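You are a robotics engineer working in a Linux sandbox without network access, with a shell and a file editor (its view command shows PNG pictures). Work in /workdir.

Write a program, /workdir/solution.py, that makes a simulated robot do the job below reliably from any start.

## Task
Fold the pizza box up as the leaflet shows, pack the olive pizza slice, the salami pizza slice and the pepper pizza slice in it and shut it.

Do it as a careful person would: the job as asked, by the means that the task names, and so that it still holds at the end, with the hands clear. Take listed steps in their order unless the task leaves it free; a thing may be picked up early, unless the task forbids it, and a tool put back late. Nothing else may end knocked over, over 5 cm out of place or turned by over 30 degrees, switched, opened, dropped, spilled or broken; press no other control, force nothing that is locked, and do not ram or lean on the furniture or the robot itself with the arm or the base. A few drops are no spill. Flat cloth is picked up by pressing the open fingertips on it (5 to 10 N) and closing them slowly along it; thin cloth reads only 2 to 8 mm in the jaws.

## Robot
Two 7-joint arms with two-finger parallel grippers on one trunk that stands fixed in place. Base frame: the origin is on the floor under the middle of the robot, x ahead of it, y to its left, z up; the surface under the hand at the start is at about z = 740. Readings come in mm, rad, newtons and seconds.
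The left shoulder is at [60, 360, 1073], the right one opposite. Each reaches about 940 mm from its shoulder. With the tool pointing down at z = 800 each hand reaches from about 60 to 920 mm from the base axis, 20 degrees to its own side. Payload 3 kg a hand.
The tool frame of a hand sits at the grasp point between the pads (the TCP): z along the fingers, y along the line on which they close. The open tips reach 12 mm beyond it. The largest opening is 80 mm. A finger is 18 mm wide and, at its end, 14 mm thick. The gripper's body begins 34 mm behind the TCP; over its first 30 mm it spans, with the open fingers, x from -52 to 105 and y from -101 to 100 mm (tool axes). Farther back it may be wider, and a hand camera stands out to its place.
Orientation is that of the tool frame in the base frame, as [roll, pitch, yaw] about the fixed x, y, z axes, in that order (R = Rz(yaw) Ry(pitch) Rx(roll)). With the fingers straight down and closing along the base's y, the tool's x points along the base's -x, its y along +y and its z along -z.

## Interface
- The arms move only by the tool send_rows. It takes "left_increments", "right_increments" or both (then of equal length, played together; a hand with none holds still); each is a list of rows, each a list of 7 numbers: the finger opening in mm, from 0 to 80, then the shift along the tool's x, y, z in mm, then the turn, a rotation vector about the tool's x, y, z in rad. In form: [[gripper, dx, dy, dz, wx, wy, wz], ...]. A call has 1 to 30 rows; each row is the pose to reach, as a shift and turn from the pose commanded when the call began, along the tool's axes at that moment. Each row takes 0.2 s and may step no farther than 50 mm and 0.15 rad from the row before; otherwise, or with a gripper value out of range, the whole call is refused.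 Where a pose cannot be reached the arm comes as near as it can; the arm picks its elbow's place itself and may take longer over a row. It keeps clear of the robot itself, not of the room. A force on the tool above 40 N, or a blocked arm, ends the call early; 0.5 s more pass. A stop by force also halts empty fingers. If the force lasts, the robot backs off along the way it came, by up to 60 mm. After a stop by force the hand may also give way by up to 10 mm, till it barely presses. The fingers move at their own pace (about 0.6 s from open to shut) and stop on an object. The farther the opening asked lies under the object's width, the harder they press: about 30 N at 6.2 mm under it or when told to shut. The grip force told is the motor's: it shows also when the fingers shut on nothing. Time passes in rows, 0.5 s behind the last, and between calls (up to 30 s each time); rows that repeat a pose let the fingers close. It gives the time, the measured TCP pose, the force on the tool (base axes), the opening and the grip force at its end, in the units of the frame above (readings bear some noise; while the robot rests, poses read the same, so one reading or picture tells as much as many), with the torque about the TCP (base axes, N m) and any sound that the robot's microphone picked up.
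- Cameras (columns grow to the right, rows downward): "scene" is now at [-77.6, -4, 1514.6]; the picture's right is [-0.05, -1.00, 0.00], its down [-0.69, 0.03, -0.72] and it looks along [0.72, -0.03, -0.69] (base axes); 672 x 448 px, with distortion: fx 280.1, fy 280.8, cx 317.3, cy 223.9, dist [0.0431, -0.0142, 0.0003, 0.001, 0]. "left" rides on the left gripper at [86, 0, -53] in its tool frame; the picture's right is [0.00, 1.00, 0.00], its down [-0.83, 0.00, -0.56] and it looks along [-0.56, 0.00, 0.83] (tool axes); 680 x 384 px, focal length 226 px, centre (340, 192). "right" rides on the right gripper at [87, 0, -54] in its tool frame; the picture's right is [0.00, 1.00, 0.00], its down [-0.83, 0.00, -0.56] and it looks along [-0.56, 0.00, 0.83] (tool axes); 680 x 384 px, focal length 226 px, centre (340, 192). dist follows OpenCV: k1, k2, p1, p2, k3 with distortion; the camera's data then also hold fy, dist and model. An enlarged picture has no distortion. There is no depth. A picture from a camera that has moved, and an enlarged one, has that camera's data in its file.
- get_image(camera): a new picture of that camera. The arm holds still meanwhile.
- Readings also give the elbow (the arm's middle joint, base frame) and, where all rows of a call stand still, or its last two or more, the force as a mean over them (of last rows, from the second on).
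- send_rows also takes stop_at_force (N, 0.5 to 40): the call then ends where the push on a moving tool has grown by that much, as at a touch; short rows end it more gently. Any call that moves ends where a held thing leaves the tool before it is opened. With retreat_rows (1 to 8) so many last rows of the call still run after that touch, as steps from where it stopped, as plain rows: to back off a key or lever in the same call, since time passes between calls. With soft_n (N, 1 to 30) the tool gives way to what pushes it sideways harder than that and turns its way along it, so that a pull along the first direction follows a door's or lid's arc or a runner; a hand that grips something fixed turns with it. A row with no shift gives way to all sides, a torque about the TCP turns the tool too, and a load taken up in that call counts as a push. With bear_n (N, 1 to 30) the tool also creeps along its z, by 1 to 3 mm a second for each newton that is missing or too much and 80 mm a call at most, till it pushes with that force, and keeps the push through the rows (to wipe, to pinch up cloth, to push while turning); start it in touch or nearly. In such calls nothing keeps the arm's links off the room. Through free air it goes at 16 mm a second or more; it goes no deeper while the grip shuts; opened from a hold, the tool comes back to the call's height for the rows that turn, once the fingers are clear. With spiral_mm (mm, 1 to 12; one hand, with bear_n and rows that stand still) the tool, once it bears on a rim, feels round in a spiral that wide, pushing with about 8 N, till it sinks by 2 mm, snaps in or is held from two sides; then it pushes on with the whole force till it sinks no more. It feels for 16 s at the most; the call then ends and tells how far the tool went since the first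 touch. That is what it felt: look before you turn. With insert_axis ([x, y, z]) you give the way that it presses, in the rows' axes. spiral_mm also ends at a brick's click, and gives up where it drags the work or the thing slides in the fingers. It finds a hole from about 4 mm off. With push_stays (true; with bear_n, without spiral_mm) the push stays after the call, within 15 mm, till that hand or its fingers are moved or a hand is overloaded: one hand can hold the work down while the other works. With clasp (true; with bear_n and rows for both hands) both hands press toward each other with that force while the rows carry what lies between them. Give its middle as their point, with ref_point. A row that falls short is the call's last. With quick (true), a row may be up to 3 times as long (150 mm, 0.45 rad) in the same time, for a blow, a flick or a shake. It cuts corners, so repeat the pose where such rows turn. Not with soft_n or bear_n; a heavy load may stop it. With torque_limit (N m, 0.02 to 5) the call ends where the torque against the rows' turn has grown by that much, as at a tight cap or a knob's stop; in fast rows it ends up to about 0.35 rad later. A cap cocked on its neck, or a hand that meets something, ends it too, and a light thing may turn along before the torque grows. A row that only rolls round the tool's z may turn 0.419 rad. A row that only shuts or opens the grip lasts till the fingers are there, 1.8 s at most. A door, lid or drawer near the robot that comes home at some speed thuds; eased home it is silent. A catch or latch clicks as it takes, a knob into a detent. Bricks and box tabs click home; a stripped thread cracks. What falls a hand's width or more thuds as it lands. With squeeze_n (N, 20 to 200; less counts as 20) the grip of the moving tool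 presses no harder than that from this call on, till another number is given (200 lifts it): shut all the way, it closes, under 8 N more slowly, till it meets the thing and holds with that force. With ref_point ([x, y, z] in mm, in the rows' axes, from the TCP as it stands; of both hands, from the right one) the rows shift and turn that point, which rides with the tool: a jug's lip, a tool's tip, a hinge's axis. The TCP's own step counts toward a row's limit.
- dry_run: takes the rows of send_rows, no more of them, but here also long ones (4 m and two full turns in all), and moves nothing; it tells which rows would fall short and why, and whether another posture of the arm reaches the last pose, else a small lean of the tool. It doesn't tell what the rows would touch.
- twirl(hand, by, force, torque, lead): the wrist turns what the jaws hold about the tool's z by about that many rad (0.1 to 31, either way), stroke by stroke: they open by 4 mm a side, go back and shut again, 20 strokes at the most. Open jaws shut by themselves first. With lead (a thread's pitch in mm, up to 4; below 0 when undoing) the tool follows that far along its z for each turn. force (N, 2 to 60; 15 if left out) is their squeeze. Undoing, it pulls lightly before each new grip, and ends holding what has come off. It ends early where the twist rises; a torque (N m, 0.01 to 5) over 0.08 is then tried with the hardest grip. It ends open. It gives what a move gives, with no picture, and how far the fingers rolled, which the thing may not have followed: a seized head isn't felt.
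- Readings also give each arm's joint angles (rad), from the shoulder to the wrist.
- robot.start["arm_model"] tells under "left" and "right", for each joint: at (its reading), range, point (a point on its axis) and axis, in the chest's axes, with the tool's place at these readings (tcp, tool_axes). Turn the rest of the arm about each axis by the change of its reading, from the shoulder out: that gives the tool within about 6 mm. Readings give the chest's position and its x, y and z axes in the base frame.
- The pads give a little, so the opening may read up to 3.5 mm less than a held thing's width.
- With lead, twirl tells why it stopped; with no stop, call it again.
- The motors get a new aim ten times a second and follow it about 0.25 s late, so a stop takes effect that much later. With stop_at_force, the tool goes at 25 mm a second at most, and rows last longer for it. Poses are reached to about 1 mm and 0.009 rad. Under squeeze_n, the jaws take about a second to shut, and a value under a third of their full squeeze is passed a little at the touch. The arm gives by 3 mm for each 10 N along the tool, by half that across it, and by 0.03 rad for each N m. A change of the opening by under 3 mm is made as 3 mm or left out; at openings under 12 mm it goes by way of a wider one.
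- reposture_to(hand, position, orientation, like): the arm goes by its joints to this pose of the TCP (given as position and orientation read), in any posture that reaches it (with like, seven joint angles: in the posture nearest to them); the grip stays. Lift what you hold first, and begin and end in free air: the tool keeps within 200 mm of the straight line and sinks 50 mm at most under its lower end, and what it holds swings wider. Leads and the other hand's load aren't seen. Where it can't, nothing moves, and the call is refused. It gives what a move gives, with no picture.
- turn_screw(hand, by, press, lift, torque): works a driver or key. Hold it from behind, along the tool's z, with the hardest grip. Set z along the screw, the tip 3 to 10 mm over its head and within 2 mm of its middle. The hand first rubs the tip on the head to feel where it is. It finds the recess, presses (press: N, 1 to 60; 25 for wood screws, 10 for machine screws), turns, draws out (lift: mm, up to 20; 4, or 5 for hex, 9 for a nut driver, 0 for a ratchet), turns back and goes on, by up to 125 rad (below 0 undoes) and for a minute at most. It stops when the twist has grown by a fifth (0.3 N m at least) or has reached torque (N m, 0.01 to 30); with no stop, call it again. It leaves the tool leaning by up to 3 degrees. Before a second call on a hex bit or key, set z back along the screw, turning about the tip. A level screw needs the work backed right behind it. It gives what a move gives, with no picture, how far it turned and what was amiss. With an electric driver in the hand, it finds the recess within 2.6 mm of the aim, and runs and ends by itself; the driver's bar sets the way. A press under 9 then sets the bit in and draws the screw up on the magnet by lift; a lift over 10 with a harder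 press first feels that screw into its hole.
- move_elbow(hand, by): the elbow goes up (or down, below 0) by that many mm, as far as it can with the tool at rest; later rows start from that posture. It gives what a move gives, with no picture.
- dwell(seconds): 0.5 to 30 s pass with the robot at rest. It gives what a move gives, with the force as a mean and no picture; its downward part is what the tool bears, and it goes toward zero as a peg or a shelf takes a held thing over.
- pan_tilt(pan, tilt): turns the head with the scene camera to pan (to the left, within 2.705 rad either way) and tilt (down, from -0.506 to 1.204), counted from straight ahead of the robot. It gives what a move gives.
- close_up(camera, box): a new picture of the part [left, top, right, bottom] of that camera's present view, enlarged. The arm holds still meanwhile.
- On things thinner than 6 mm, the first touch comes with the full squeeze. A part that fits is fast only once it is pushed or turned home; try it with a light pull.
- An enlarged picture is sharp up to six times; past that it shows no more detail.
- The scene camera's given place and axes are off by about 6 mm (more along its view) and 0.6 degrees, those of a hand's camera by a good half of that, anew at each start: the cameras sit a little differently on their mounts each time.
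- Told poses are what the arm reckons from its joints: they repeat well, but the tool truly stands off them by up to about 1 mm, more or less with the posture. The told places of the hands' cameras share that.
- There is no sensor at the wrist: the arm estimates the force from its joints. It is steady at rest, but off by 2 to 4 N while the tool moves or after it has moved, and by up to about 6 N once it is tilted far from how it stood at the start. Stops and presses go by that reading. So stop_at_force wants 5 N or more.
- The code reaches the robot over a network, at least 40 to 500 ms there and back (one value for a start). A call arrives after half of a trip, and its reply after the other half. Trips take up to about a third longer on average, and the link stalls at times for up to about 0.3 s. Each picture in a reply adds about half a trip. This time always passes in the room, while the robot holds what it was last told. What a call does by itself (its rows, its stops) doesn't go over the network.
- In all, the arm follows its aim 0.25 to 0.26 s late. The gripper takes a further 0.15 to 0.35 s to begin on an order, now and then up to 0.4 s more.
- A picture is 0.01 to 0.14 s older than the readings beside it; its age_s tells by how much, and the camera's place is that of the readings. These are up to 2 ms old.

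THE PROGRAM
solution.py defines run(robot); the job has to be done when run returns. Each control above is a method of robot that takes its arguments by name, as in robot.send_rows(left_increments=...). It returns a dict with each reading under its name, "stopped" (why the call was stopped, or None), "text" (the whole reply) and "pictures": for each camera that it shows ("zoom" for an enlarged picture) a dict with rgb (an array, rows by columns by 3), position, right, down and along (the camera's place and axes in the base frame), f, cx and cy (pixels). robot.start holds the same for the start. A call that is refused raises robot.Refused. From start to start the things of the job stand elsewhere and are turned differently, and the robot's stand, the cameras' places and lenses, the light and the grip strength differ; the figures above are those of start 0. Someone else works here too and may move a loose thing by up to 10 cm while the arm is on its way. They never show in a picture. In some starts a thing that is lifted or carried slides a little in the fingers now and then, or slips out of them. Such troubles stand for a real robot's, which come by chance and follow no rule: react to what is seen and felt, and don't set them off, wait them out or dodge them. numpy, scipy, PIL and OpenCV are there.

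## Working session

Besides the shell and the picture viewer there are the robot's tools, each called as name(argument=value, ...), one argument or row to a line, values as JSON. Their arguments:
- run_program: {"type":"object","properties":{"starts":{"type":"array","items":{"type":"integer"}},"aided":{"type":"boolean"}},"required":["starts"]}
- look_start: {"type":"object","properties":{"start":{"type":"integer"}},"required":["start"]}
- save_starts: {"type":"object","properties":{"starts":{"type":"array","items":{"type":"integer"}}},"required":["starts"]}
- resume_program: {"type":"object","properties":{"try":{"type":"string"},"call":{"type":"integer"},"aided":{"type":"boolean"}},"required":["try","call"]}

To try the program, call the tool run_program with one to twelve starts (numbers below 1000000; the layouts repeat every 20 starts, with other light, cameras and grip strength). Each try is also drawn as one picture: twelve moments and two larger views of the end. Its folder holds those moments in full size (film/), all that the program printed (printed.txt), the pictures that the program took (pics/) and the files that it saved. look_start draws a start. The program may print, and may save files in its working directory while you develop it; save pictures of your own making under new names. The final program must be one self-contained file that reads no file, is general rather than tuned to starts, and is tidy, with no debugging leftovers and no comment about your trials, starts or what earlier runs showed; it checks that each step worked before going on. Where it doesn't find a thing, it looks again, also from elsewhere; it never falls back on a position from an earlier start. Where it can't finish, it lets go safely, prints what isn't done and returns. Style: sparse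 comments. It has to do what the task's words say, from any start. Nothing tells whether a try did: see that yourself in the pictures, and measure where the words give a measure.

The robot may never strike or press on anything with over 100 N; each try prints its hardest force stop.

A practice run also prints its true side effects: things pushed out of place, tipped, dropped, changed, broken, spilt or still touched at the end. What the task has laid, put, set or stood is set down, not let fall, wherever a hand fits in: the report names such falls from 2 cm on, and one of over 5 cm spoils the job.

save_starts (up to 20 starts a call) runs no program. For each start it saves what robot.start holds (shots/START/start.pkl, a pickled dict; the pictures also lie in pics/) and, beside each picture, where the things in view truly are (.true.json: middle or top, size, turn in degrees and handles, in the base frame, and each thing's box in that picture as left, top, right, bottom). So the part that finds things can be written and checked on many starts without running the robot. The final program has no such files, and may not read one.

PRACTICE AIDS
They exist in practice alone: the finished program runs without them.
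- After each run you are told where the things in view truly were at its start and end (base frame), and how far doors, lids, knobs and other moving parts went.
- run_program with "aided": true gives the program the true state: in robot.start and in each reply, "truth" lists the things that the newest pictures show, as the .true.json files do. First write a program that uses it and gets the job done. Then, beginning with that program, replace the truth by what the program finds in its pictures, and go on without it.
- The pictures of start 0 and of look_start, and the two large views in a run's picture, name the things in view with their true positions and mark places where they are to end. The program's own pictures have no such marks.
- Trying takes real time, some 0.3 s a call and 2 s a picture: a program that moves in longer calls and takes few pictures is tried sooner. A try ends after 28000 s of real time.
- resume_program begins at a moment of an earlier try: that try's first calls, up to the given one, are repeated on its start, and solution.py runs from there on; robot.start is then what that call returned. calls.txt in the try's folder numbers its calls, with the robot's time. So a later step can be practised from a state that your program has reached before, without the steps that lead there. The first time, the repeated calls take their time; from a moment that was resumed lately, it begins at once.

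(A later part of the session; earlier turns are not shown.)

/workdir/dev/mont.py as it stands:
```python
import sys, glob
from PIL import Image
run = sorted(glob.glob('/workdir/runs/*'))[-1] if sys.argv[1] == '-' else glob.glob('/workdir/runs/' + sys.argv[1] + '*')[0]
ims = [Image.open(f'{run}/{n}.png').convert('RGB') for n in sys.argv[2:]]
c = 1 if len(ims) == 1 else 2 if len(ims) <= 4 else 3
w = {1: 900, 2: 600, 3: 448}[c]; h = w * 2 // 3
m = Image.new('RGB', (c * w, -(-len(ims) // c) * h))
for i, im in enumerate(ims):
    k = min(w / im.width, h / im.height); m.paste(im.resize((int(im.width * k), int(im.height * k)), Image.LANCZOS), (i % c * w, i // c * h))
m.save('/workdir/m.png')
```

```bash
cd /workdir && cat src/d_job.py
```

```text
# ---------------------------------------------------------------- the job

NEAR, FAR = ('side', -1), ('side', 1)
SPOTS = (0, -60, 0), (40, 30, 90), (-40, 30, 90)
HIGH, LOW = 84, 62  # TCP heights at which a slice is carried over the wall and inside the box
FRONTS = [{'front': a, 'top': b, 'inner': c, ('ear', -1, 1): d, ('ear', 1, 1): d} for a, b, c, d in (
    (35, 0, 0, 81), (50, 52, 20, 82), (50, 48, 52, 82), (90, 80, 100, 90), (89.5, 88.5, 91, 90))]
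LIDS = [{'back': a, 'lid': b, ('wing', -1): c, ('wing', 1): c} for a, b, c in (
    (0, 0, 0), (14, 5, 0), (27, 13, 0), (27, 13, 52), (48, 42, 52), (88, 66, 88), (90, 78, 88), (90, 89, 88))]


def springback(fold):
    """Where a fresh crease comes to rest after that fold."""
    return float(np.interp(fold, (0, 43, 70, 92, 108, 120, 144, 162, 172), (0, 19, 34, 46, 53, 62, 78, 88, 96)))


def between(*stations):
    return [a + k * (b - a) for a, b in zip(vec(*stations), stations[1:]) for k in arc(0, 1, 5 / max(*abs(b - a), 5))]


def distance(a, b):
    return np.linalg.norm([k * (a[name] - b[name]) for name, k in zip(POSE, (1, 1, 3))])


def jaws(gap, rows=3):
    return [(None, None, gap)] * rows


class Workplace:
    """What is known of the box, and the ways to look at it and to hold it."""

    def __init__(self, robot):
        self.robot, self.arms = robot, Arms(robot)
        self.mounts = {camera: np.zeros(6) for camera in ('scene', *HANDS)}
        self.state = {'x': 690, 'y': -90, 'yaw': 0, **dict.fromkeys(NAMES[1:], 0.)}
        self.fixed, self.laid, self.handle = set(), {}, 75
        self.wide = self.edge = self.tray_side = self.holder = self.taken_from = None

    def view(self, camera, around=None):
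        """A new picture; with `around`, a close-up from the head that takes in those points."""
        if around is None:
            picture = self.robot.get_image(camera=camera)['pictures'][camera]
        else:
            uv = np.clip(self.wide.project(around), 0, vec(*self.wide.light.shape[::-1]))
            box = [int(v) for v in (*uv.min(0), *uv.max(0))]
            picture = self.robot.close_up(camera=camera, box=box)['pictures']['zoom']
        return View(picture, self.mounts[camera], self.arms.capsules(camera))

    def close_up(self, margin=25):
        corners = np.vstack([PANELS[name][1] @ R.T + t for name, (R, t) in stand(self.state).items()])
        return self.view('scene', np.vstack([corners + margin * d for d in (EX, -EX, EY, -EY)]))

    def look(self, doubts=None, cameras=(), shapes=({},)):
        """Measures where the box is and how its panels stand, starting from each of the shapes it may have.

        Returns how far the box is from where it was.
        """
        def fit(state, expected):
            for name in sorted(doubt, key=NAMES.index):
                if doubt[name] >= 3:
                    state = search_angle(views, {**state, name: expected[name]}, name, 2.5 * doubt[name])
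            return refine(views, state, state, {'x': 5, 'y': 5, 'yaw': 2, **doubt})

        def rivals(guess, wide):
            starts = [guess]
            for panels in (TRAY, NAMES):
                rough = [guess, search_pose(views[0], guess, 126, 30, 6, panels)] if wide else [guess]
                for start in (search_pose(views[0], state, 12, 4, 2, panels) for state in rough):
                    if all(distance(start, other) > 3.5 for other in starts):
                        starts.append(start)
            return [fit(start, guess) for start in starts]

        doubt = {**dict.fromkeys(NAMES[1:], 1.5), 'back': 3, **(doubts or {})}
        doubt = {name: doubt[name] for name in doubt if name not in self.fixed}
        before = self.state
        for again in (False, True):
            views = [self.close_up(130 if again else 25), *map(self.view, HANDS if again else cameras)]
            fits = [state for shape in shapes for state in rivals(before | shape, again or not self.holder)]
            best = max(fits, key=partial(merit, views))
            best = max(best, fit(search_pose(views[0], best, 12, 4, 2), best), key=partial(merit, views))
            self.share, count = agreement(views, best)
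            if self.share > (.58 if again else .68) and count > 40:
                self.state = best
                return distance(best, before)
        raise Failed('the box is not seen as it should be')

    def approach(self, move, doubts=None, cameras=()):
        """Makes a move that aims at the box, and again if the box has shifted meanwhile."""
        for _ in range(4):
            move()
            if self.look(doubts, cameras) < 10:
                return
        raise Failed('the box does not stay in place')

    def fix(self, angles):
        self.state.update(angles)
        self.fixed |= set(angles)

    def point(self, *p):
        R, t = stand(self.state)['base']
        return R @ p + t

    def local(self, points):
        R, t = stand(self.state)['base']
        return (points - t) @ R

    def way(self, *d):
        return rot(EZ, self.state['yaw']) @ d

    def at(self, point, R, gap=None, tip=(0, 0, 0), panel='base', angles=None):
        """The waypoint that puts the tool's point `tip` on a point of a panel, given as on the flat blank."""
        Q, t = stand({**self.state, **(angles or {})})[panel]
        return Q @ (point - R @ tip) + t, Q @ R, gap

    def astride(self, name, along, camera):
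        """Waypoints with the fingers over a panel's free edge, by crease angle, opening and distance from the crease."""
        p, d = CREASES[name]
        return lambda angle, gap, r, lift=0, angles=None: self.at(
            p + along + r * d + lift * EZ, frame(-d, camera), gap, panel=name, angles={name: angle, **(angles or {})})

    def wall(self, hand):
        return self.astride(NEAR, self.handle * EY, EY) if hand == 'left' else self.astride(NEAR, -70 * EY, -EY)

    def pinch(self, hand, waypoint):
        self.arms.move(hand, [waypoint] * 2 + jaws(0), step=12)
        if not 1.2 < self.arms.gap(hand) < 7:
            raise Failed('the card is not between the fingers')

    def hold(self, hand, angle=None):
        """Takes the near side wall with that hand and stands it at the angle."""
        def wall(*station):
            return self.wall(hand)(*station)

        def reach():
            self.handle = 75 if np.linalg.norm(self.point(-102, 75, 333) - SHOULDER['left']) < 785 else -40
            turning = self.state['yaw'] < -45 and self.arms.aim[hand][1][0, 0] < 0
            self.arms.move(hand, [(wall(90, 40, 200)[0], frame(-EZ, EY), 40)] * int(turning)
                           + [wall(max(self.state[NEAR], 65), 40, 130)])

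        if self.holder != hand or self.arms.gap(hand) < 1.2:
            self.let_go()
            self.approach(reach, {NEAR: 4})
            self.arms.move(hand, [wall(self.state[NEAR], 40, 80)])
            self.pinch(hand, wall(self.state[NEAR], 40, 39))
            self.holder, self.wall_rest = hand, self.state[NEAR]
        if angle:
            self.arms.move(hand, [wall(a, 0, 39) for a in arc(self.state[NEAR], angle)], step=15)
            self.state[NEAR] = angle

    def let_go(self):
        hand, self.holder = self.holder, None
        if hand:
            wall, angle = self.wall(hand), self.wall_rest
            self.arms.move(hand, [wall(a, 0, 39) for a in arc(self.state[NEAR], angle)] + jaws(36)
                           + [wall(angle, 36, 75), wall(max(angle, 70), 36, 150)], step=20)
            self.state[NEAR] = angle
            self.arms.park(hand)

    def place(self, *stations, hands=('left',)):
        """Slides the held box by way of stations (x, y, yaw)."""
        R, t = stand(self.state)['base']
        held = {h: ((self.arms.aim[h][0] - t) @ R, R.T @ self.arms.aim[h][1]) for h in hands}
        paths = {hand: [] for hand in hands}
        for station in stations:
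            start = vec(*map(self.state.get, POSE))
            for k in arc(0, 1, 8 / max(abs(station[2] - start[2]), 8)):
                self.state.update(zip(POSE, start + k * (station - start)))
                for hand, (p, Q) in held.items():
                    paths[hand].append(self.at(p + EZ, Q))
        if self.state['back'] < 5:
            self.state.update(back=2 * sin(self.state['yaw']), lid=0)
        self.arms.go(**{h: paths[h] + [self.at(*held[h])] for h in hands}, step=20, turn=4.5)

    def bring(self, x, y, yaw):
        """Has the box stand at that place, moved there by the left hand."""
        for _ in range(3):
            s = self.state
            if np.hypot(s['x'] - x, s['y'] - y) < 12 and abs(s['yaw'] - yaw) < 4:
                return
            self.hold('left')
            s = self.state
            room = min(s['y'], self.tray_side - 250)
            cramped = abs(s['yaw'] - yaw) > 30 and s['y'] > room + 10
            self.place(*[(min(s['x'], x + 40), room, s['yaw'])] * int(cramped), (x, y, yaw))
            self.look()
        raise Failed('the box does not follow the hand')


class Job(Workplace):

    def survey(self):
        """Finds the flat blank and the table's edge, and the cameras' mount errors with them."""
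        for pan in (0, -.15, .15, 0):
            self.robot.pan_tilt(pan=pan, tilt=.78)
            self.arms.park(*HANDS)
            for mount in self.mounts.values():
                mount[:] = 0
            self.wide = self.view('scene')
            self.state = search_pose(self.wide, {**self.state, 'x': 690, 'y': -90, 'yaw': 0}, 208, 42, 8)
            views = [self.close_up()]
            middle = self.point(0, -90, 220)
            for dx, dy, camera in ((-60, 260, (-.3, 1, 0)), (-110, 170, (-1, 0, 0))):
                self.arms.go(**{hand: [(middle + (dx, k * dy, 0), frame(-EZ, vec(*camera) * (1, k, 1)), 80)]
                                for hand, k in zip(HANDS, (1, -1))})
                views += map(self.view, HANDS)
            self.arms.park(*HANDS)
            loose = {'x': 20, 'y': 20, 'yaw': 5}
            guesses = [search_pose(view, self.state, 33, 5, 3) for view in views]
            guesses = [refine([view], guess, guess, loose) for view, guess in zip(views, guesses)]
            state = {**self.state, **{k: np.median([guess[k] for guess in guesses[1:]]) for k in POSE}}
            self.mounts['scene'][:3] = vec(*[state[k] - guesses[0][k] for k in 'xy'], 0) @ views[0].told
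            mounts = [(self.mounts['scene'], (6, 6, 9, .6, .6, .6))]
            mounts += [(self.mounts[hand], (3, 3, 5, .4, .4, .4)) for hand in HANDS]
            self.state = refine(views, state, state, loose, mounts, (10, 8, 6, 4, 3, 2, 2, 2))
            if min(agreement([view], self.state)[0] for view in views) > .7:
                strip = self.view('scene', vec(*[(x, y, TABLE) for x in (420, 620) for y in (-420, 260)]))
                self.edge = table_edge(views[1:] + [strip] * 2, self.state)
                found = self.slices()
                if found:
                    self.tray_side = min(p[1] - 68 * abs(sin(p[3])) - 57 * abs(cos(p[3])) for p in found.values())
                    return self.arms.park('left')
        raise Failed('the flat blank and the slices are not found')

    def drag_to_edge(self):
        """Draws the blank with the fingertips until its near side juts out over the table's edge."""
        lean, tip, gain = rot(EY, -20) @ DOWN, (9, 0, 12), 1.6
        for _ in range(10):
            before = self.point(-101.5, 75, 0)
            shift = vec(self.edge + 11, np.clip(before[1], -90, 40), TABLE) - before
            if -9 < shift[0] < 30 and abs(shift[1]) < 40:
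                return
            stroke = gain * shift * min(1, 150 / np.linalg.norm(gain * shift))
            spot = vec(0, -80, 0) - stroke @ rot(EZ, self.state['yaw']) / 4
            self.arms.go(right=[self.at(spot + 90 * EZ, lean, 80, tip)])
            if self.look() > 12:
                continue
            self.arms.go(right=[self.at(spot + 14 * EZ, lean, 80, tip)])
            p, R, _ = self.at(spot - EZ, lean, 80, tip)
            self.arms.go(right=[(p, R, 80)] * 2, step=5)
            self.arms.go(right=[(p + stroke, R, 80)] * 3, step=12)
            self.arms.go(right=[self.arms.lifted('right', 20), self.arms.lifted('right', 130)], step=20)
            self.state['x'] += .55 * stroke[0]
            self.state['y'] += .55 * stroke[1]
            self.look()
            gain = np.clip(.95 * (stroke @ stroke) / max((self.point(-101.5, 75, 0) - before) @ stroke, 1), 1, 2.5)
        raise Failed('the blank does not come to the edge')

    def fold(self, hand, over, name, start, top, r, stay=None):
        """Bends the pinched panel to `top` and leads it back to where it rests, or to `stay`."""
        stay = stay or springback(top)
        self.arms.move(hand, [over(a, 0, r) for a in [*arc(start, top, 6), top, *arc(top, stay, 6)]], step=25)
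        self.state[name] = stay

    def fold_near_side(self):
        wall = self.wall('left')
        for _ in range(4):
            if self.state[NEAR] > 45:
                return
            self.drag_to_edge()
            self.arms.park('right')
            self.arms.go(left=[wall(90, 70, 200), wall(60, 70, 130)])
            if self.look() < 8:
                self.arms.go(left=[wall(30, 70, 80)])
                self.pinch('left', wall(30, 70, 35))
                self.holder, self.wall_rest = 'left', springback(123)
                self.fold('left', wall, NEAR, 30, 123, 40, stay=70)
                self.look({NEAR: 4})
        raise Failed('the near side does not fold')

    def lid_out(self):
        self.bring(min(self.edge + 100, 630), -170, -90)

    def lengthwise(self):
        self.bring(min(self.edge + 130, 660), min(self.tray_side - 265, -170), 0)

    def for_packing(self):
        self.bring(max(self.edge + 124, 655), min(self.tray_side - 125, -45), -90)
        self.let_go()

    def fold_far_side(self):
        """Pinched by its back ear, which juts out; then pressed over so that it stays nearly upright."""
        self.hold('left', 70)
        self.lid_out()
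        if self.state[FAR] < 45:
            over = self.astride(FAR, -135 * EY, -EY)
            self.arms.go(right=[over(60, 70, 200), over(30, 70, 100)])
            self.pinch('right', over(30, 70, 40))
            self.fold('right', over, FAR, 30, 124, 40)
            self.arms.go(right=jaws(40) + [over(62, 40, 100)])
            self.arms.go(right=[self.arms.lifted('right', 60)])
            self.look({FAR: 8, ('ear', 1, -1): 6})

        def press(a):
            d, n = vec(cos(a), 0, sin(a)), vec(sin(a), 0, -cos(a))
            k = ramp(a, 85, 110)
            p = vec(101.5, 50, HALF) + (1 - k) * (50 * d + (4, 0, -11)) + k * 42 * d + HALF * n
            return self.at(p, frame(-EZ, -EY), 80, (0, 54, 12))

        for top in (171, 174, 177):
            start = self.state[FAR] - 17
            p, R, _ = press(start)
            self.arms.go(right=[(p + 70 * EZ, R, 80), (p, R, 80)], step=25)
            self.arms.go(right=[press(a) for a in arc(start, top)], step=8)
< truncated lines 306-533 >
...orners = level(y)[:3] + vec(*product((-250, 250), (-280, 280), (-11,)))
            found |= find_slices(self.view('scene', corners), level(y), 280)
        for y in (-100, 150, 400):
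            if len(found) < len(KINDS):
                self.arms.go(left=[(vec(self.edge + 150, y, 980), DOWN, None)])
                found = find_slices(self.view('left'), level(y), 280) | found
        return found

    def grip_lightly(self):
        """Closes on a slice a little further each time, until it is felt to push back."""
        for gap, enough in ((46, 1.05), (44.5, .6), (43, .5)):
            forces = []
            for opening in (52, gap, gap, gap):
                self.arms.go(left=jaws(opening, 1))
                forces.append(self.arms.reading['left_finger_force'])
            if np.mean(forces[1:]) > enough:
                return
        raise Failed('the slice is not between the fingers')

    def ground(self, slices, points):
        """How high the hand has to stay at these points, for the table, the box's walls and those slices."""
        x, y, _ = self.local(points).T
        wall = (abs(np.maximum(abs(x), abs(y + 2.5)) - 106) < 6.5) & ((y > 0) | (abs(x) > 40))
        heights = np.where(wall, 55, 7)
        for pose in slices:
            on = (abs((points - pose[:3]) @ rot(EZ, pose[3]))[:, :2] < SLICE[:2] + 2).all(1)
            heights = np.maximum(heights, 19 * on)
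        return TABLE + heights

    def plan(self, kind, found, *offsets):
        return grasp_plan(found[kind], partial(self.ground, [found[k] for k in found if k != kind]), *offsets)

    def hover(self, kind, found):
        """Brings the open hand over a slice, aiming anew by its camera until the slice is where it was expected."""
        heights = [110, 45]
        for _ in range(8):
            plan = self.plan(kind, found) or self.plan(kind, found, (20, 30, 38))
            if not plan:
                break
            if not heights:
                return plan
            before = found[kind]
            self.swing(plan[0] - heights[0] * food_frame(*before[3:])[:, 2], plan[1], OPENING)
            view = self.view('left')
            seen = find_slices(view, before * (1, 1, 1, 0, 0, 0), 170) | find_slices(view, before, 170)
            if kind in seen:
                found[kind] = pose = seen[kind]
                turned = np.cross(*(food_frame(*at[3:])[:, 0] for at in (before, pose)))
                miss = np.linalg.norm((pose - before)[:3]) + 50 * np.linalg.norm(turned)
                heights = [110, 45] if miss > 25 else heights[-1:] if miss > 7 else heights[1:]
                heights = [110] * len(heights) if abs(pose[4]) > 12 else heights
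            elif heights[0] < 110:
                heights = [110]
            else:
                break
        raise Failed(f'the {kind} slice is not where it can be taken')

    def take(self, kind, found):
        """Grips a slice lightly across its width and lifts it; one that is almost out of reach is first drawn nearer."""
        for _ in range(3):
            p, lean = self.hover(kind, found)
            R = food_frame(*lean)
            self.laid.pop(kind, None)
            self.arms.go(left=[(p, R, OPENING)] * 2, step=12)
            self.grip_lightly()
            if self.plan(kind, found) or abs(self.local(p)[:2]).max() < 160:
                self.taken_from = p, lean
                # After a leaning grasp, one end hangs lower once the hand is upright.
                dip = max(((slice_corners(found[kind]) - p) @ R[:, 2]).max() - 15.5, 0)
                height = LOW if self.inside(found[kind]) else HIGH + dip + abs(found[kind][4])
                return self.hoist(p[2] - TABLE + 15, height)
            shift = 60 * R[:, 1] * (1, 1, 0) * np.sign(R[:, 1] @ (SHOULDER['left'] - p))
            self.arms.go(left=[(p + shift + EZ, R, None)] + jaws(OPENING) + [(p + shift + 110 * EZ, R, None)], step=12)
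            found[kind][:3] += shift
        raise Failed(f'the {kind} slice does not come within reach')

    def hoist(self, *heights):
        self.arms.go(left=[(vec(*self.arms.aim['left'][0][:2], TABLE + z), None, None) for z in heights], step=15)

    def swing(self, p, lean, gap=None, **options):
        """Takes the left hand there with its camera passing on the left, as the wrist can turn."""
        start, R, _ = self.arms.aim['left']
        camera = (np.degrees(np.arctan2(R[1, 0], R[0, 0])) + 50) % 360 - 50
        far = np.linalg.norm(p - start) > 100
        halfway = (start + p) / 2 + far * unit(SHOULDER['left'] - p) * (30, 30, 0)
        halfway[2] = max(start[2], p[2])
        path = [(halfway, food_frame((camera + lean[0]) / 2), gap)] * int(far or abs(camera - lean[0]) > 60)
        self.arms.go(left=path + [(p, food_frame(*lean), gap)], **options)

    def spot(self, x, y, turn):
        return vec(*self.point(x, y, 11), (self.state['yaw'] + turn - 45) % 180 + 45, 0, 0)

    def slide(self):
        """How far the held slice has slid along the fingers, by its end as the hand's camera sees it."""
        view, (p, R) = self.view('left'), self.arms.pose('left')
        across, along = (food_colours(view, points @ R.T + p, 1.25)[2]
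                         for points in (grid(range(13), range(-22, 23), 0), grid(range(12, 90), range(-18, 19), 14)))
        end = 12 + np.argmin(np.append(along.mean(1) > .3, False))
        self.probe(f'width{across.any(0).mean():.2f} {end - 52}')
        if across.any(0).mean() < .72 or end < 24:
            self.taken_from = None
            raise Failed('a slice has slipped out of the fingers')
        return np.clip(end - 52, -22, 22) * R[:, 0]

    def set_down(self, p):
        self.arms.go(left=[(p + height * EZ, None, None) for height in (40, 9, 6, 4, 2.5, 1, 0, 0)], step=8)
        self.taken_from = None
        self.arms.go(left=jaws(55) + [(p + 30 * EZ, None, 55)], step=8)

    def lay(self, place):
        """Carries the held slice end first over the wall, goes on so low that it cannot fall far and sets it down."""
        def carry(*station):
            pose = self.spot(*station)
            self.swing(vec(*pose[:2], self.arms.aim['left'][0][2]), pose[3:], step=30, turn=6)

        def enter():
            if self.local(self.arms.aim['left'][0])[0] < -130:
                carry(-165, 25, 0)
            p, R, _ = self.arms.aim['left']
            self.arms.go(left=[(self.point(x, 25, z), frame(-EZ, R[:, 0]), None)
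                               for x, z in ((-38, p[2] - TABLE), (-24, LOW))], step=30, turn=6)
            self.slide()
            return agreement([self.close_up()], self.state)[0] > .62 or self.look(cameras=['left']) < 10

        for _ in range(3):
            if enter():
                carry(*place)
                shift, slide = self.look(cameras=['left']), self.slide()
                if shift < 10:
                    self.set_down(vec(*(self.spot(*place)[:3] - slide)[:2], TABLE + 21))
                    return self.hoist(150)
            self.hoist(HIGH + 35)
        raise Failed('the box does not stay in place')

    def inside(self, pose):
        return (abs(self.local(slice_corners(pose)) + (0, 2, 0)) < (102, 102, 48)).all()

    def pack(self):
        """One slice goes across the back of the box, the other two side by side in front of it.

        One that has fallen into the box is taken up again and laid, if the fingers have room.
        """
        def spots(kind):
            return [p for p in SPOTS if not any(overlap(self.spot(*p), found[k], 5) for k in packed if k != kind)]

        for _ in range(7):
            self.arms.park('left')
            self.look()
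            self.for_packing()
            found = {kind: self.spot(*place) for kind, place in self.laid.items()} | self.slices()
            packed = [kind for kind in found if self.inside(found[kind])]
            loose = [kind for kind in KINDS if kind in found and
                     (kind not in packed or kind not in self.laid and self.plan(kind, found, (0, 10, 20, 30)))]
            if not loose:
                if len(packed) < len(KINDS):
                    raise Failed('a slice is not found')
                return
            kind = loose[0] if spots(loose[0]) else max(packed, key=lambda k: len(spots(k)))
            free = spots(kind)
            if not free:
                raise Failed('there is no room in the box')
            self.take(kind, found)
            self.lay(free[0])
            self.laid[kind] = free[0]
        raise Failed('the slices do not stay in the box')

    def lower_lid(self):
        """The fingertips squeeze both wings in and carry the lid over by them till they are between the sides."""
        def squeeze(s, back, lid, ahead=0, x=94.5, n=24, tilt=58, gap=0):
            p = self.at(vec(s * x, -157.5 - 160, HALF + n), DOWN, panel='lid', angles={'back': back, 'lid': lid})[0]
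            R = frame(vec(-s * sin(tilt), 0, -cos(tilt)), -EY)
            R = rot(EZ, self.state['yaw']) @ rot(EX, -.3 * (back + lid - 20)) @ R
            return p + self.way(0, ahead, 0) - R @ (9, s * (14 + gap / 2), 12), R, gap

        def both(*stations, **options):
            self.arms.go(**{hand: [squeeze(s, *at) for at in stations] for hand, s in zip(HANDS, (-1, 1))}, **options)

        if self.state['back'] > 80 and min(self.state['wing', s] for s in (-1, 1)) > 80:
            return
        self.for_packing()
        self.approach(lambda: both((self.state['back'], self.state['lid'], 0, 160, 100, 10, 30)), {'lid': 3})
        rest = self.state['back'], self.state['lid'], 0
        both((*rest, 140, 14, 10, 30))
        both(*[(*rest, x, n, 10, 30) for x, n in ((122, 14), (112, 19), (103, 23), (94.5, 24))], step=5)
        both(rest, step=10, turn=3.5)
        rising = (40, 22, 0), (50, 30, 0), (60, 37, 0), (70, 40, 0), (80, 42, 0), (88, 43, 3)
        both(*[at for at in rising if at[0] > rest[0]] or rising[-1:], step=8)
        both((90, 45, 15), (90, 51, 22), (90, 58, 25), (90, 66, 26), step=6)
        self.arms.go(**{hand: [(self.arms.aim[hand][0] + self.way(s * dx, 0, dz), None, 0) for dx, dz in ((18, 0), (50, 70))]
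                        for hand, s in zip(HANDS, (-1, 1))}, step=8)
        self.arms.park(*HANDS)
        self.state['x'], self.state['y'], _ = self.point(0, 30, 0)
        self.look({'lid': 4, ('wing', 1): 3, ('wing', -1): 3}, shapes=LIDS[3:6])
        if self.state['back'] < 80 or min(self.state['wing', s] for s in (-1, 1)) < 80:
            raise Failed('the wings are not between the sides')

    def tuck_flap(self):
        """For a flap that has landed on the front wall: one finger presses the lid while the other draws the flap in."""
        def straddle(depth, gap):
            return self.at(vec(50, -295.5, depth), rot(EX, -17) @ frame(EZ, EX), gap, (0, gap / 2, 12), 'lid')

        self.arms.go(right=[straddle(-70, 80), straddle(-15, 80)])
        self.arms.go(right=[straddle(*at) for at in [(2, 80)] * 2 + [(2, 62)] * 4 + [(9, 62)] * 2], step=4)
        self.probe('tuck', ['scene', 'left'])
        self.arms.go(right=[straddle(*at) for at in [(9, 80)] * 3 + [(-70, 80)]], step=15)

    def shut(self):
        """One fingertip presses the lid home, where the wings' spring holds it."""
        def press(angle):
            return self.at(vec(0, -106.5 + 180 * cos(angle), 54 + 180 * sin(angle)), DOWN, 0, (0, 14, 12))

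        for beyond in (.5, 1.5, 2.5):
            start = 186 - self.state['back'] - self.state['lid']
            self.approach(lambda: self.arms.go(right=[press(start + 20)]), {'lid': 4}, ['right'])
            self.arms.go(right=[press(start)])
            path = [press(a) for a in [*arc(start, -beyond, 2), -beyond]]
            self.arms.go(right=path, step=6, stop_at_force=14, may_stop=True)
            self.probe('home', ['scene', 'left'])
            self.arms.go(right=[self.arms.lifted('right', 150)])
            self.arms.park('right')
            self.look({'lid': 3}, shapes=LIDS[5:])
            if self.state['back'] > 86 and self.state['back'] + self.state['lid'] > 177:
                return
            if self.state['lid'] < 82:
                self.tuck_flap()
        raise Failed('the lid does not stay down')

    def clear(self):
        """Lets go of whatever is held and takes both hands away."""
        if self.taken_from and self.arms.gap('left') < 50:
            p, lean = self.taken_from
            self.hoist(160)
            self.swing(vec(*p[:2], TABLE + 160), lean, step=30, turn=6)
            self.set_down(p)
        self.taken_from = None
        for hand in HANDS:
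            if hand != self.holder and self.arms.aim[hand][0][2] < 1000:
                opened = jaws(min(self.arms.gap(hand) + 22, 80))
                self.arms.move(hand, opened + [self.arms.drawn_back(hand, 70)], step=12, may_stop=True)
                self.arms.move(hand, [self.arms.lifted(hand, 100)], may_stop=True)
                self.arms.park(hand)
        self.let_go()


# What each step does, the angles that are in doubt after it has failed, and the shapes that the box may then have.
STEPS = (
    ('find the blank', Job.survey, None, None),
    ('fold the near side up', Job.fold_near_side, {NEAR: 30}, [{}]),
    ('fold the far side up', Job.fold_far_side, {FAR: 30}, [{}]),
    ('fold the front ears in', Job.fold_front_ears, {('ear', 1, 1): 35, ('ear', -1, 1): 35}, [{}]),
    ('raise the front wall', Job.raise_front, {'front': 16}, [{}]),
    ('roll and lock the inner wall', Job.roll_front, {'front': 5, 'inner': 8, NEAR: 16, FAR: 3}, FRONTS),
    ('fold the back ears in', Job.fold_back_ears, {('ear', 1, -1): 35, ('ear', -1, -1): 35}, [{}]),
    ('raise the back wall and lid', Job.raise_lid, {'lid': 3, 'flap': 25}, LIDS[:3]),
    ('fold the flap', Job.fold_flap, {'lid': 3, 'flap': 20}, [{}]),
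    ('fold the wings', Job.fold_wings, {('wing', 1): 22, ('wing', -1): 22}, [{}]),
    ('pack the slices', Job.pack, {}, [{}]),
    ('lead the wings in', Job.lower_lid, {'back': 5, 'lid': 5, ('wing', 1): 6, ('wing', -1): 6}, LIDS[3:6]),
    ('shut the lid', Job.shut, {'lid': 3}, LIDS[5:]),
)


def attempt(job, step, doubts, shapes):
    """Does a step; after a failure the hands go clear, the box is measured afresh and the step is tried again."""
    for again in range(6):
        try:
            if again:
                job.clear()
                if shapes:
                    job.look({NEAR: 5, **doubts}, HANDS, shapes)
            return step(job)
        except (Failed, job.robot.Refused) as error:
            print(f'{step.__name__}: {error}')
    raise Failed


def run(robot):
    job = Job(robot)
    for i, (_, *step) in enumerate(STEPS):
        try:
            attempt(job, *step)
        except Failed:
            print('Not done:', ', '.join(words for words, *_ in STEPS[i:]))
            with suppress(Failed, robot.Refused):
                job.clear()
            return
    print('The box is folded, packed and shut.')
```

View /workdir/m.png

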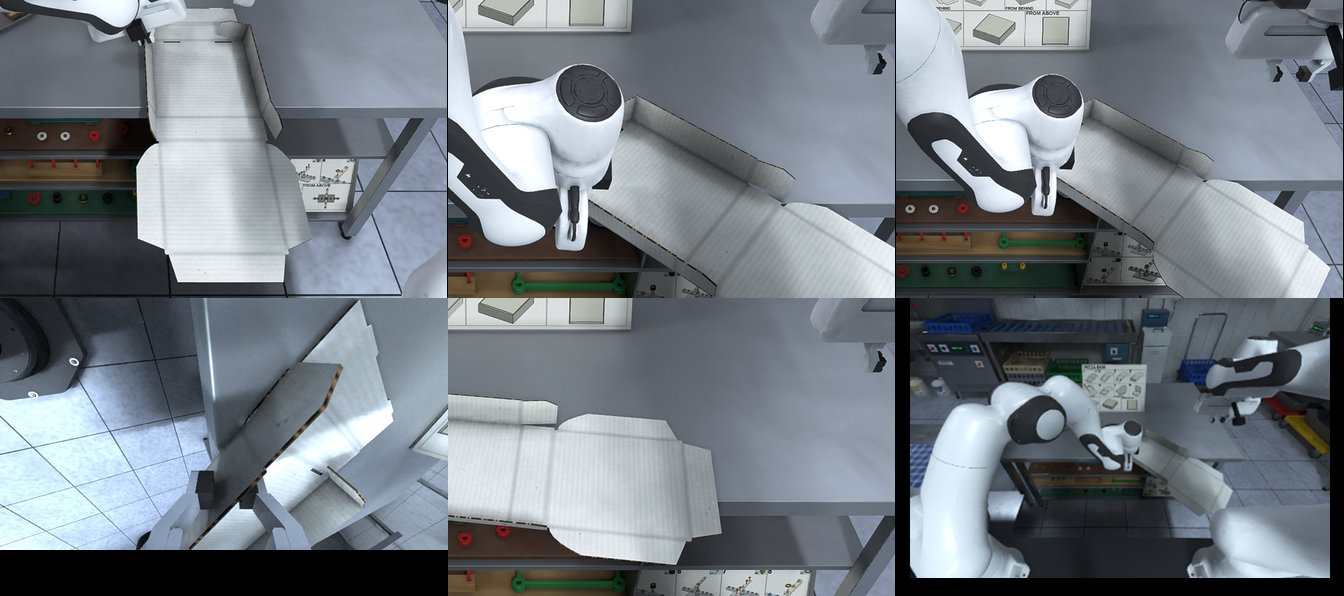

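```bash
cd /workdir && sed -n 300,420p src/d_job.py; cat src/c_arms.py
```

```text
        for top in (171, 174, 177):
            start = self.state[FAR] - 17
            p, R, _ = press(start)
            self.arms.go(right=[(p + 70 * EZ, R, 80), (p, R, 80)], step=25)
            self.arms.go(right=[press(a) for a in arc(start, top)], step=8)
            self.robot.dwell(seconds=3)
            self.arms.go(right=[press(a) for a in arc(top, 70)], step=8)
            self.arms.go(right=[self.arms.lifted('right', 100)])
            self.state[FAR] = 80
            self.look({FAR: 6, ('ear', 1, -1): 6, ('ear', 1, 1): 6})
            if self.state[FAR] > 75:
                return
        raise Failed('the far side does not stay up')

    def fold_ear(self, hand, s, e, camera):
        """Pinches an ear from above and bends it into the box; the longer it is held over, the less it springs back."""
        ear, side = ('ear', s, e), ('side', s)
        rest, R = self.state[side], frame(-s * EX, camera * e * EY)
        top, hold, stay = (146, 1, 78) if e > 0 else (151, 8, 87)

        def over(lean, angle, gap, height=44):
            return self.at(vec(s * (101.5 + height), e * 145.5, HALF), R, gap, panel=ear, angles={ear: angle, side: lean})

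        for _ in range(3):
            start, lean = self.state[ear], max(rest, 85)
            if start > 64:
                return
            self.arms.move(hand, [over(lean, start, 40, 110), over(rest, start, 40, 80)])
            self.pinch(hand, over(rest, start, 40))
            self.arms.move(hand, [over(lean, a, 0) for a in [start, *arc(start, top)]])
            self.robot.dwell(seconds=hold)
            self.arms.move(hand, [over(lean, a, 0) for a in arc(top, stay)]
                           + [over(rest, stay, 0)] + jaws(30) + [over(rest, stay, 30, 130)])
            self.state[ear] = stay
            self.look({ear: 8, side: 3}, [hand])
        raise Failed('an ear does not stay in')

    def fold_front_ears(self):
        if self.state['ear', 1, 1] < 64:
            self.hold('left')
            self.lid_out()
            self.fold_ear('right', 1, 1, -1)
            self.arms.park('right')
        self.lengthwise()
        self.hold('right', 88)
        self.fold_ear('left', -1, 1, -1)

    def raise_front(self):
        """The right hand tips the box so that a left finger gets under the front, which it then lifts."""
        def shovel(angle):
            lean = rot(EX, -min(35, 90 - angle))
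            edge = vec(-55 + 50 * ramp(angle, 25, 60), 106.5 + 107.5 * cos(angle), HALF + 107.5 * sin(angle))
            return self.at(edge + lean @ (0, HALF, -15), lean @ DOWN, 80, (0, 40, 12))

        for _ in range(3):
            if self.state['front'] > 22:
                return
            self.hold('right', 88)
            held = self.arms.aim['right'][0]
            tipped = [(held + self.way(203 - 203 * cos(a), 0, 203 * sin(a)), None, 0) for a in arc(0, 18, 3)]
            p, R, _ = shovel(13)
            self.arms.go(left=[(p + self.way(0, 40, 110), R, 80), (p + self.way(0, 40, 60), R, 80)])
            self.arms.go(right=tipped)
            self.arms.go(left=[(p + self.way(0, 40, 0), R, 80), (p, R, 80)], step=12)
            self.arms.go(right=tipped[::-1] + [(held, None, 0)])
            self.arms.go(left=[shovel(a) for a in [*arc(13, 88, 5), *arc(88, 30, 10)]])
            self.arms.go(left=[self.arms.lifted('left', 0), (self.arms.aim['left'][0] + self.way(0, 45, 0), None, 80),
                               self.at(vec(-10, 230, 150), DOWN, 70)], step=20)
            self.state['front'] = 37
            self.look({'front': 16, 'top': 3, ('ear', 1, 1): 5, ('ear', -1, 1): 5, FAR: 3}, ['left'])
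        raise Failed('the front wall does not come up')

    def roll_front(self):
        """One finger rolls the inner wall over the ears while the other backs the front wall."""
        def push(angle):
            return self.at(vec(0, 108 + 100 * cos(angle), HALF + 100 * sin(angle)), DOWN, 70, (0, -49, 12))

        def roll(angle, out=0., gap=70, back=None):
            top, r = min(.85 * angle, 84), 43 if angle < 90 else 29
            p = vec(0, 106.5 + out, 52.5) + rot(EX, top) @ (0, 0, 7) + rot(EX, angle) @ (0, HALF, r)
            gap = gap if back is None else back - p[1]
            return self.at(p, DOWN, gap, (0, -gap / 2 - 14 * (angle < 90), 12))

        def shove(angle, lift=0):
            p = vec(0, 106.5, HALF) + rot(EX, angle) @ (0, 43, -HALF)
            return self.at(p + (0, lift, 2 * lift), rot(EX, -35) @ DOWN, 38, (0, 19, 12))

        self.hold('right', 88)
        if self.state['top'] < 25:
            p, R, _ = self.at(vec(0, 230, 38), DOWN, 70, (0, -49, 12))
            self.arms.go(left=[(p + 70 * EZ, R, 70), (p, R, 70)], step=25)
            self.arms.go(left=[push(a) for a in arc(25, 90)] + [roll(a) for a in arc(0, 98)], step=10)
            # Easing off lets an ear that was swept inwards spring back against the front wall.
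            self.arms.go(left=[roll(a, 4) for a in (90, 82, 76, 76, *arc(76, 125, 5))]
                         + [roll(125, 3.5, gap) for gap in (62, 54, 46, 40)], step=5)
        elif self.state['front'] < 80:
            self.arms.go(left=[shove(40, 50), shove(40, 8)])
            self.arms.go(left=[shove(a) for a in arc(40, 88)] + [roll(125, 3, back=109.5)], step=5, turn=4)
            self.probe('shove')
        if self.state['front'] < 80:
            self.arms.go(left=[roll(a, 3 - 3 * ramp(a, 130, 155), back=109.5) for a in arc(125, 156, 5)], step=5)
            self.probe('156')
        else:
            self.arms.go(left=[self.at(vec(0, 99, z), DOWN, 29) for z in (140, 80)])
        self.lock_front()

    def lock_front(self):
        """Squeezes the two walls together; rocking the hand lifts the tabs to their slots and then pushes them in."""
        def squeeze(width, z, lean, gap=None):
            p = vec(0, 108.5 - width + 18 * sin(max(lean, 0)), z)
            return self.at(p, rot(EX, lean) @ DOWN, width if gap is None else gap, (0, -width / 2, 12))

        def rock(*leans):
            self.arms.go(left=[squeeze(10 + 18 * abs(sin(a)), 15 - .25 * a, a, 0) for a in leans], turn=1.5, squeeze_n=200)

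        self.wall_rest = 89
        self.arms.go(left=[squeeze(*at) for at in ((29, 22, 6), (31, 9, 11), (27, 10.5, 8), (23, 12, 5), (19, 13.5, 1))],
                     step=3, turn=2)
        for _ in range(4):
            rock(-7, -7, -7, -7, -7, 0, 0, 0, 0)


# ---------------------------------------------------------------- moving

class Arms:
    """Plays paths of waypoints (position, axes, opening); None keeps that part as it is."""

    PARK = {'left': (480, 330, 1060), 'right': (480, -420, 1060)}

    def __init__(self, robot):
        self.robot, self.reading, self.clicks = robot, robot.start, 0
        self.aim = {hand: (*self.pose(hand), min(self.gap(hand), 80)) for hand in HANDS}

    def pose(self, hand):
        return (vec(*self.reading[hand + '_position']),
                Rotation.from_euler('xyz', self.reading[hand + '_orientation']).as_matrix())

    def gap(self, hand):
        return max(self.reading[hand + '_finger_gap'], 0)

    def capsules(self, camera):
        """The arms as (end, end, radius), less what is behind that camera."""
        out = []
        for hand in HANDS:
            (p, R), gap = self.pose(hand), self.gap(hand) / 2
            parts = [((0, k * (gap + 7), 4), (0, k * (gap + 13), -34), 16) for k in (-1, 1)]
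            if hand != camera:
                parts += [((0, -75, -65), (0, 75, -65), 38), ((-30, 0, -65), (95, 0, -62), 26),
                          ((0, 0, -110), (0, 0, -260), 62)]
                model, joints = self.robot.start['arm_model'][hand], []
                Q, t = np.eye(3), vec(*self.reading['chest position'])
                for point, axis, a, b in zip(*map(model.get, ('point', 'axis', 'at')), self.reading[hand + '_joint angles']):
                    joints.append(Q @ point + t)
                    Q = Q @ rot(axis, np.degrees(b - a))
                    t = joints[-1] - Q @ point
                out += [(joints[3], joints[5], 105), (joints[5], joints[6], 70)]
            out += [(p + R @ a, p + R @ b, radius) for a, b, radius in parts]
        return out

    def lifted(self, hand, by, gap=None):
        return self.aim[hand][0] + by * EZ, None, gap

    def drawn_back(self, hand, by, gap=None):
        p, R, _ = self.aim[hand]
        return p - by * R[:, 2], None, gap

    def fill(self, paths, step, turn):
        """Waypoints in small steps, the hands keeping pace with each other."""
        now = {hand: self.aim[hand] for hand in paths}
        poses = []
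        for i in range(max(map(len, paths.values()))):
            goal = {h: [a if b is None else b for a, b in zip(now[h], path[min(i, len(path) - 1)])]
                    for h, path in paths.items()}
            shift = {h: goal[h][0] - now[h][0] for h in paths}
            swing = {h: Rotation.from_matrix(now[h][1].T @ goal[h][1]).as_rotvec() for h in paths}
            n = int(np.ceil(max(1, *[max(np.linalg.norm(shift[h]) / step, np.degrees(np.linalg.norm(swing[h])) / turn)
                                     for h in paths]) - 1e-4))
            poses += [{h: (now[h][0] + k * shift[h], now[h][1] @ cv2.Rodrigues(k * swing[h])[0], goal[h][2])
                       for h in paths} for k in np.arange(1, n + 1) / n]
            now = poses[-1]
        return poses

    def rows(self, poses):
        return {hand + '_increments': [
            [float(gap), *((p - self.aim[hand][0]) @ self.aim[hand][1]).tolist(),
             *Rotation.from_matrix(self.aim[hand][1].T @ R).as_rotvec().tolist()]
            for p, R, gap in (pose[hand] for pose in poses)] for hand in poses[0]}

    def go(self, left=None, right=None, step=40, turn=8, may_stop=False, **options):
        """Goes on after rows that fall a little short; any other stop is a failure unless may_stop."""
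        paths = {hand: path for hand, path in zip(HANDS, (left, right)) if path}
        poses, shortfalls = self.fill(paths, step, turn), 0
        while poses:
            part, poses = poses[:30], poses[30:]
            self.reading = self.robot.send_rows(**self.rows(part), **options)
            self.clicks += str(self.reading.get('heard')).count('click')
            stop = self.reading['stopped']
            short = dict(re.findall(r'(left|right) hand out of reach(.*)', self.reading['text']))
            cause = stop or ''.join(short.values())
            row = int(re.search(r'row (\d+)|$', cause).group(1) or 1) if cause else len(part)
            self.aim.update(part[min(row, len(part)) - 1])
            miss = max([np.linalg.norm(self.pose(h)[0] - self.aim[h][0]) for h in short], default=0)
            shortfalls += bool(short)
            for hand in paths if stop else short:
                self.aim[hand] = (*self.pose(hand), self.aim[hand][2])
            if stop and 'left the tool' not in stop or miss > 5 or shortfalls > 12:
                if may_stop:
                    return
                raise Failed(stop or 'a pose is out of reach')
            rest = part[row:] + poses or part[-1:] * bool(stop)
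            if cause and rest:
                poses = self.fill({h: [pose[h] for pose in rest] for h in paths}, step, turn)

    def move(self, hand, path, **options):
        self.go(**{hand: path}, **options)

    def park(self, *hands):
        for hand in hands:
            p = vec(*self.PARK[hand])
            self.reading = self.robot.reposture_to(hand=hand, position=p.tolist(), orientation=[np.pi, 0, np.pi],
                                                   like=[0, 0, 0, 2.2, 0, 1.0, 0])
            self.aim[hand] = p, DOWN, self.aim[hand][2]
```

```bash
cd /workdir && ls runs/095_start51017 && sed -n 40,75p runs/095_start51017/calls.txt | cut -c1-260; cat runs/095_start51017/printed.txt | head -30; cat dev/build.py
```

```text
calls.txt
film
film.png
pics
printed.txt
solution.py
40 88.6 s close_up
41 92.3 s send_rows
42 96.6 s send_rows
43 100.4 s dwell
44 103.8 s send_rows
45 105.2 s send_rows
46 105.5 s close_up
47 108.0 s send_rows
48 110.8 s send_rows
49 115.9 s send_rows
50 117.7 s dwell
51 122.1 s send_rows
52 122.4 s close_up
53 122.9 s get_image
54 126.5 s reposture_to
55 132.3 s send_rows
56 132.6 s close_up
57 133.5 s close_up
58 134.0 s get_image
59 134.5 s get_image
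60 141.2 s send_rows
61 143.7 s reposture_to
62 144.0 s close_up
63 144.5 s get_image
64 145.0 s get_image
65 155.5 s close_up
66 155.9 s get_image
67 156.4 s get_image
68 164.8 s close_up
69 165.3 s get_image
70 165.8 s get_image
71 177.4 s close_up
72 177.9 s get_image
73 178.4 s get_image
74 188.3 s close_up
75 188.8 s get_image
fold_front_ears: the box is not seen as it should be
fold_front_ears: the box is not seen as it should be
fold_front_ears: the box is not seen as it should be
fold_front_ears: the box is not seen as it should be
fold_front_ears: the box is not seen as it should be
fold_front_ears: the box is not seen as it should be
Not done: fold the front ears in, raise the front wall, roll and lock the inner wall, fold the back ears in, raise the back wall and lid, fold the flap, fold the wings, pack the slices, lead the wings in, shut the lid
# usage: build.py "stage stage" [loud] [run stage]   |   build.py final
import os, sys, glob, py_compile
core = ''.join(open(f).read() for f in sorted(glob.glob('/workdir/src/*.py')))
open('/workdir/dev/core.py', 'w').write(''.join(l for l in core.splitlines(True) if 'self.probe(' not in l))
if sys.argv[1] != 'final':
    a = sys.argv[1:]; res = None
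    ALL = 'survey fold_near_side fold_far_side fold_front_ears raise_front roll_front fold_back_ears raise_lid fold_flap fold_wings pack lower_lid shut'.split()
    st = a[0].rstrip('+').split()
    direct = not a[0].endswith('+'); a[0] = a[0].rstrip('+')
    if ':' in a[0]: i, j = a[0].split(':'); st = ALL[ALL.index(i) if i else 0:ALL.index(j) + 1 if j else None]
    if len(a) > 2:
        run = sorted(glob.glob(f'/workdir/runs/{a[2]}*'))[0]; res = f'{run}/ck_{a[3]}.pkl'
        calls = [l.split() for l in open(run + '/calls.txt') if 'dwell' in l]
        print(run, {l.split()[2]: min(calls, key=lambda c: abs(float(c[1]) - float(l.split()[3][2:])))[0] for l in open(run + '/log.txt') if '] ==' in l})
    core += open('/workdir/dev/hooks.py').read() + f'STAGES = {st}\nLOUD = {a[1] if len(a) > 1 else 2}\nRESUME = {res!r}\nDIRECT = {direct}\nPROBE = {os.environ.get("PROBE", "").split()}\nFAKE = {os.environ.get("FAKE", 0)}\nDROPS += [{os.environ.get("DROPS", "")}]\n'
    core = core.replace('for again in range(6):', 'for again in range(%s):' % os.environ.get('TRIES', 6))
else:
    core = ''.join(l for l in core.splitlines(True) if 'self.probe(' not in l).replace('self.share', 'share')
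open('/workdir/solution.py', 'w').write(core); py_compile.compile('/workdir/solution.py', doraise=True)
```

```bash
cd /workdir && ls runs/095_start51017/pics | sed -n 120,190p | tr '\n' ' '; python3 dev/mont.py 095_start51017 pics/069_zoom pics/070_right pics/071_zoom pics/072_left pics/075_left pics/078_zoom 2>&1 | tail -2
```

```text
    fp = builtins.open(filename, "rb")
FileNotFoundError: [Errno 2] No such file or directory: '/workdir/runs/095_start51017/pics/069_zoom.png'
```

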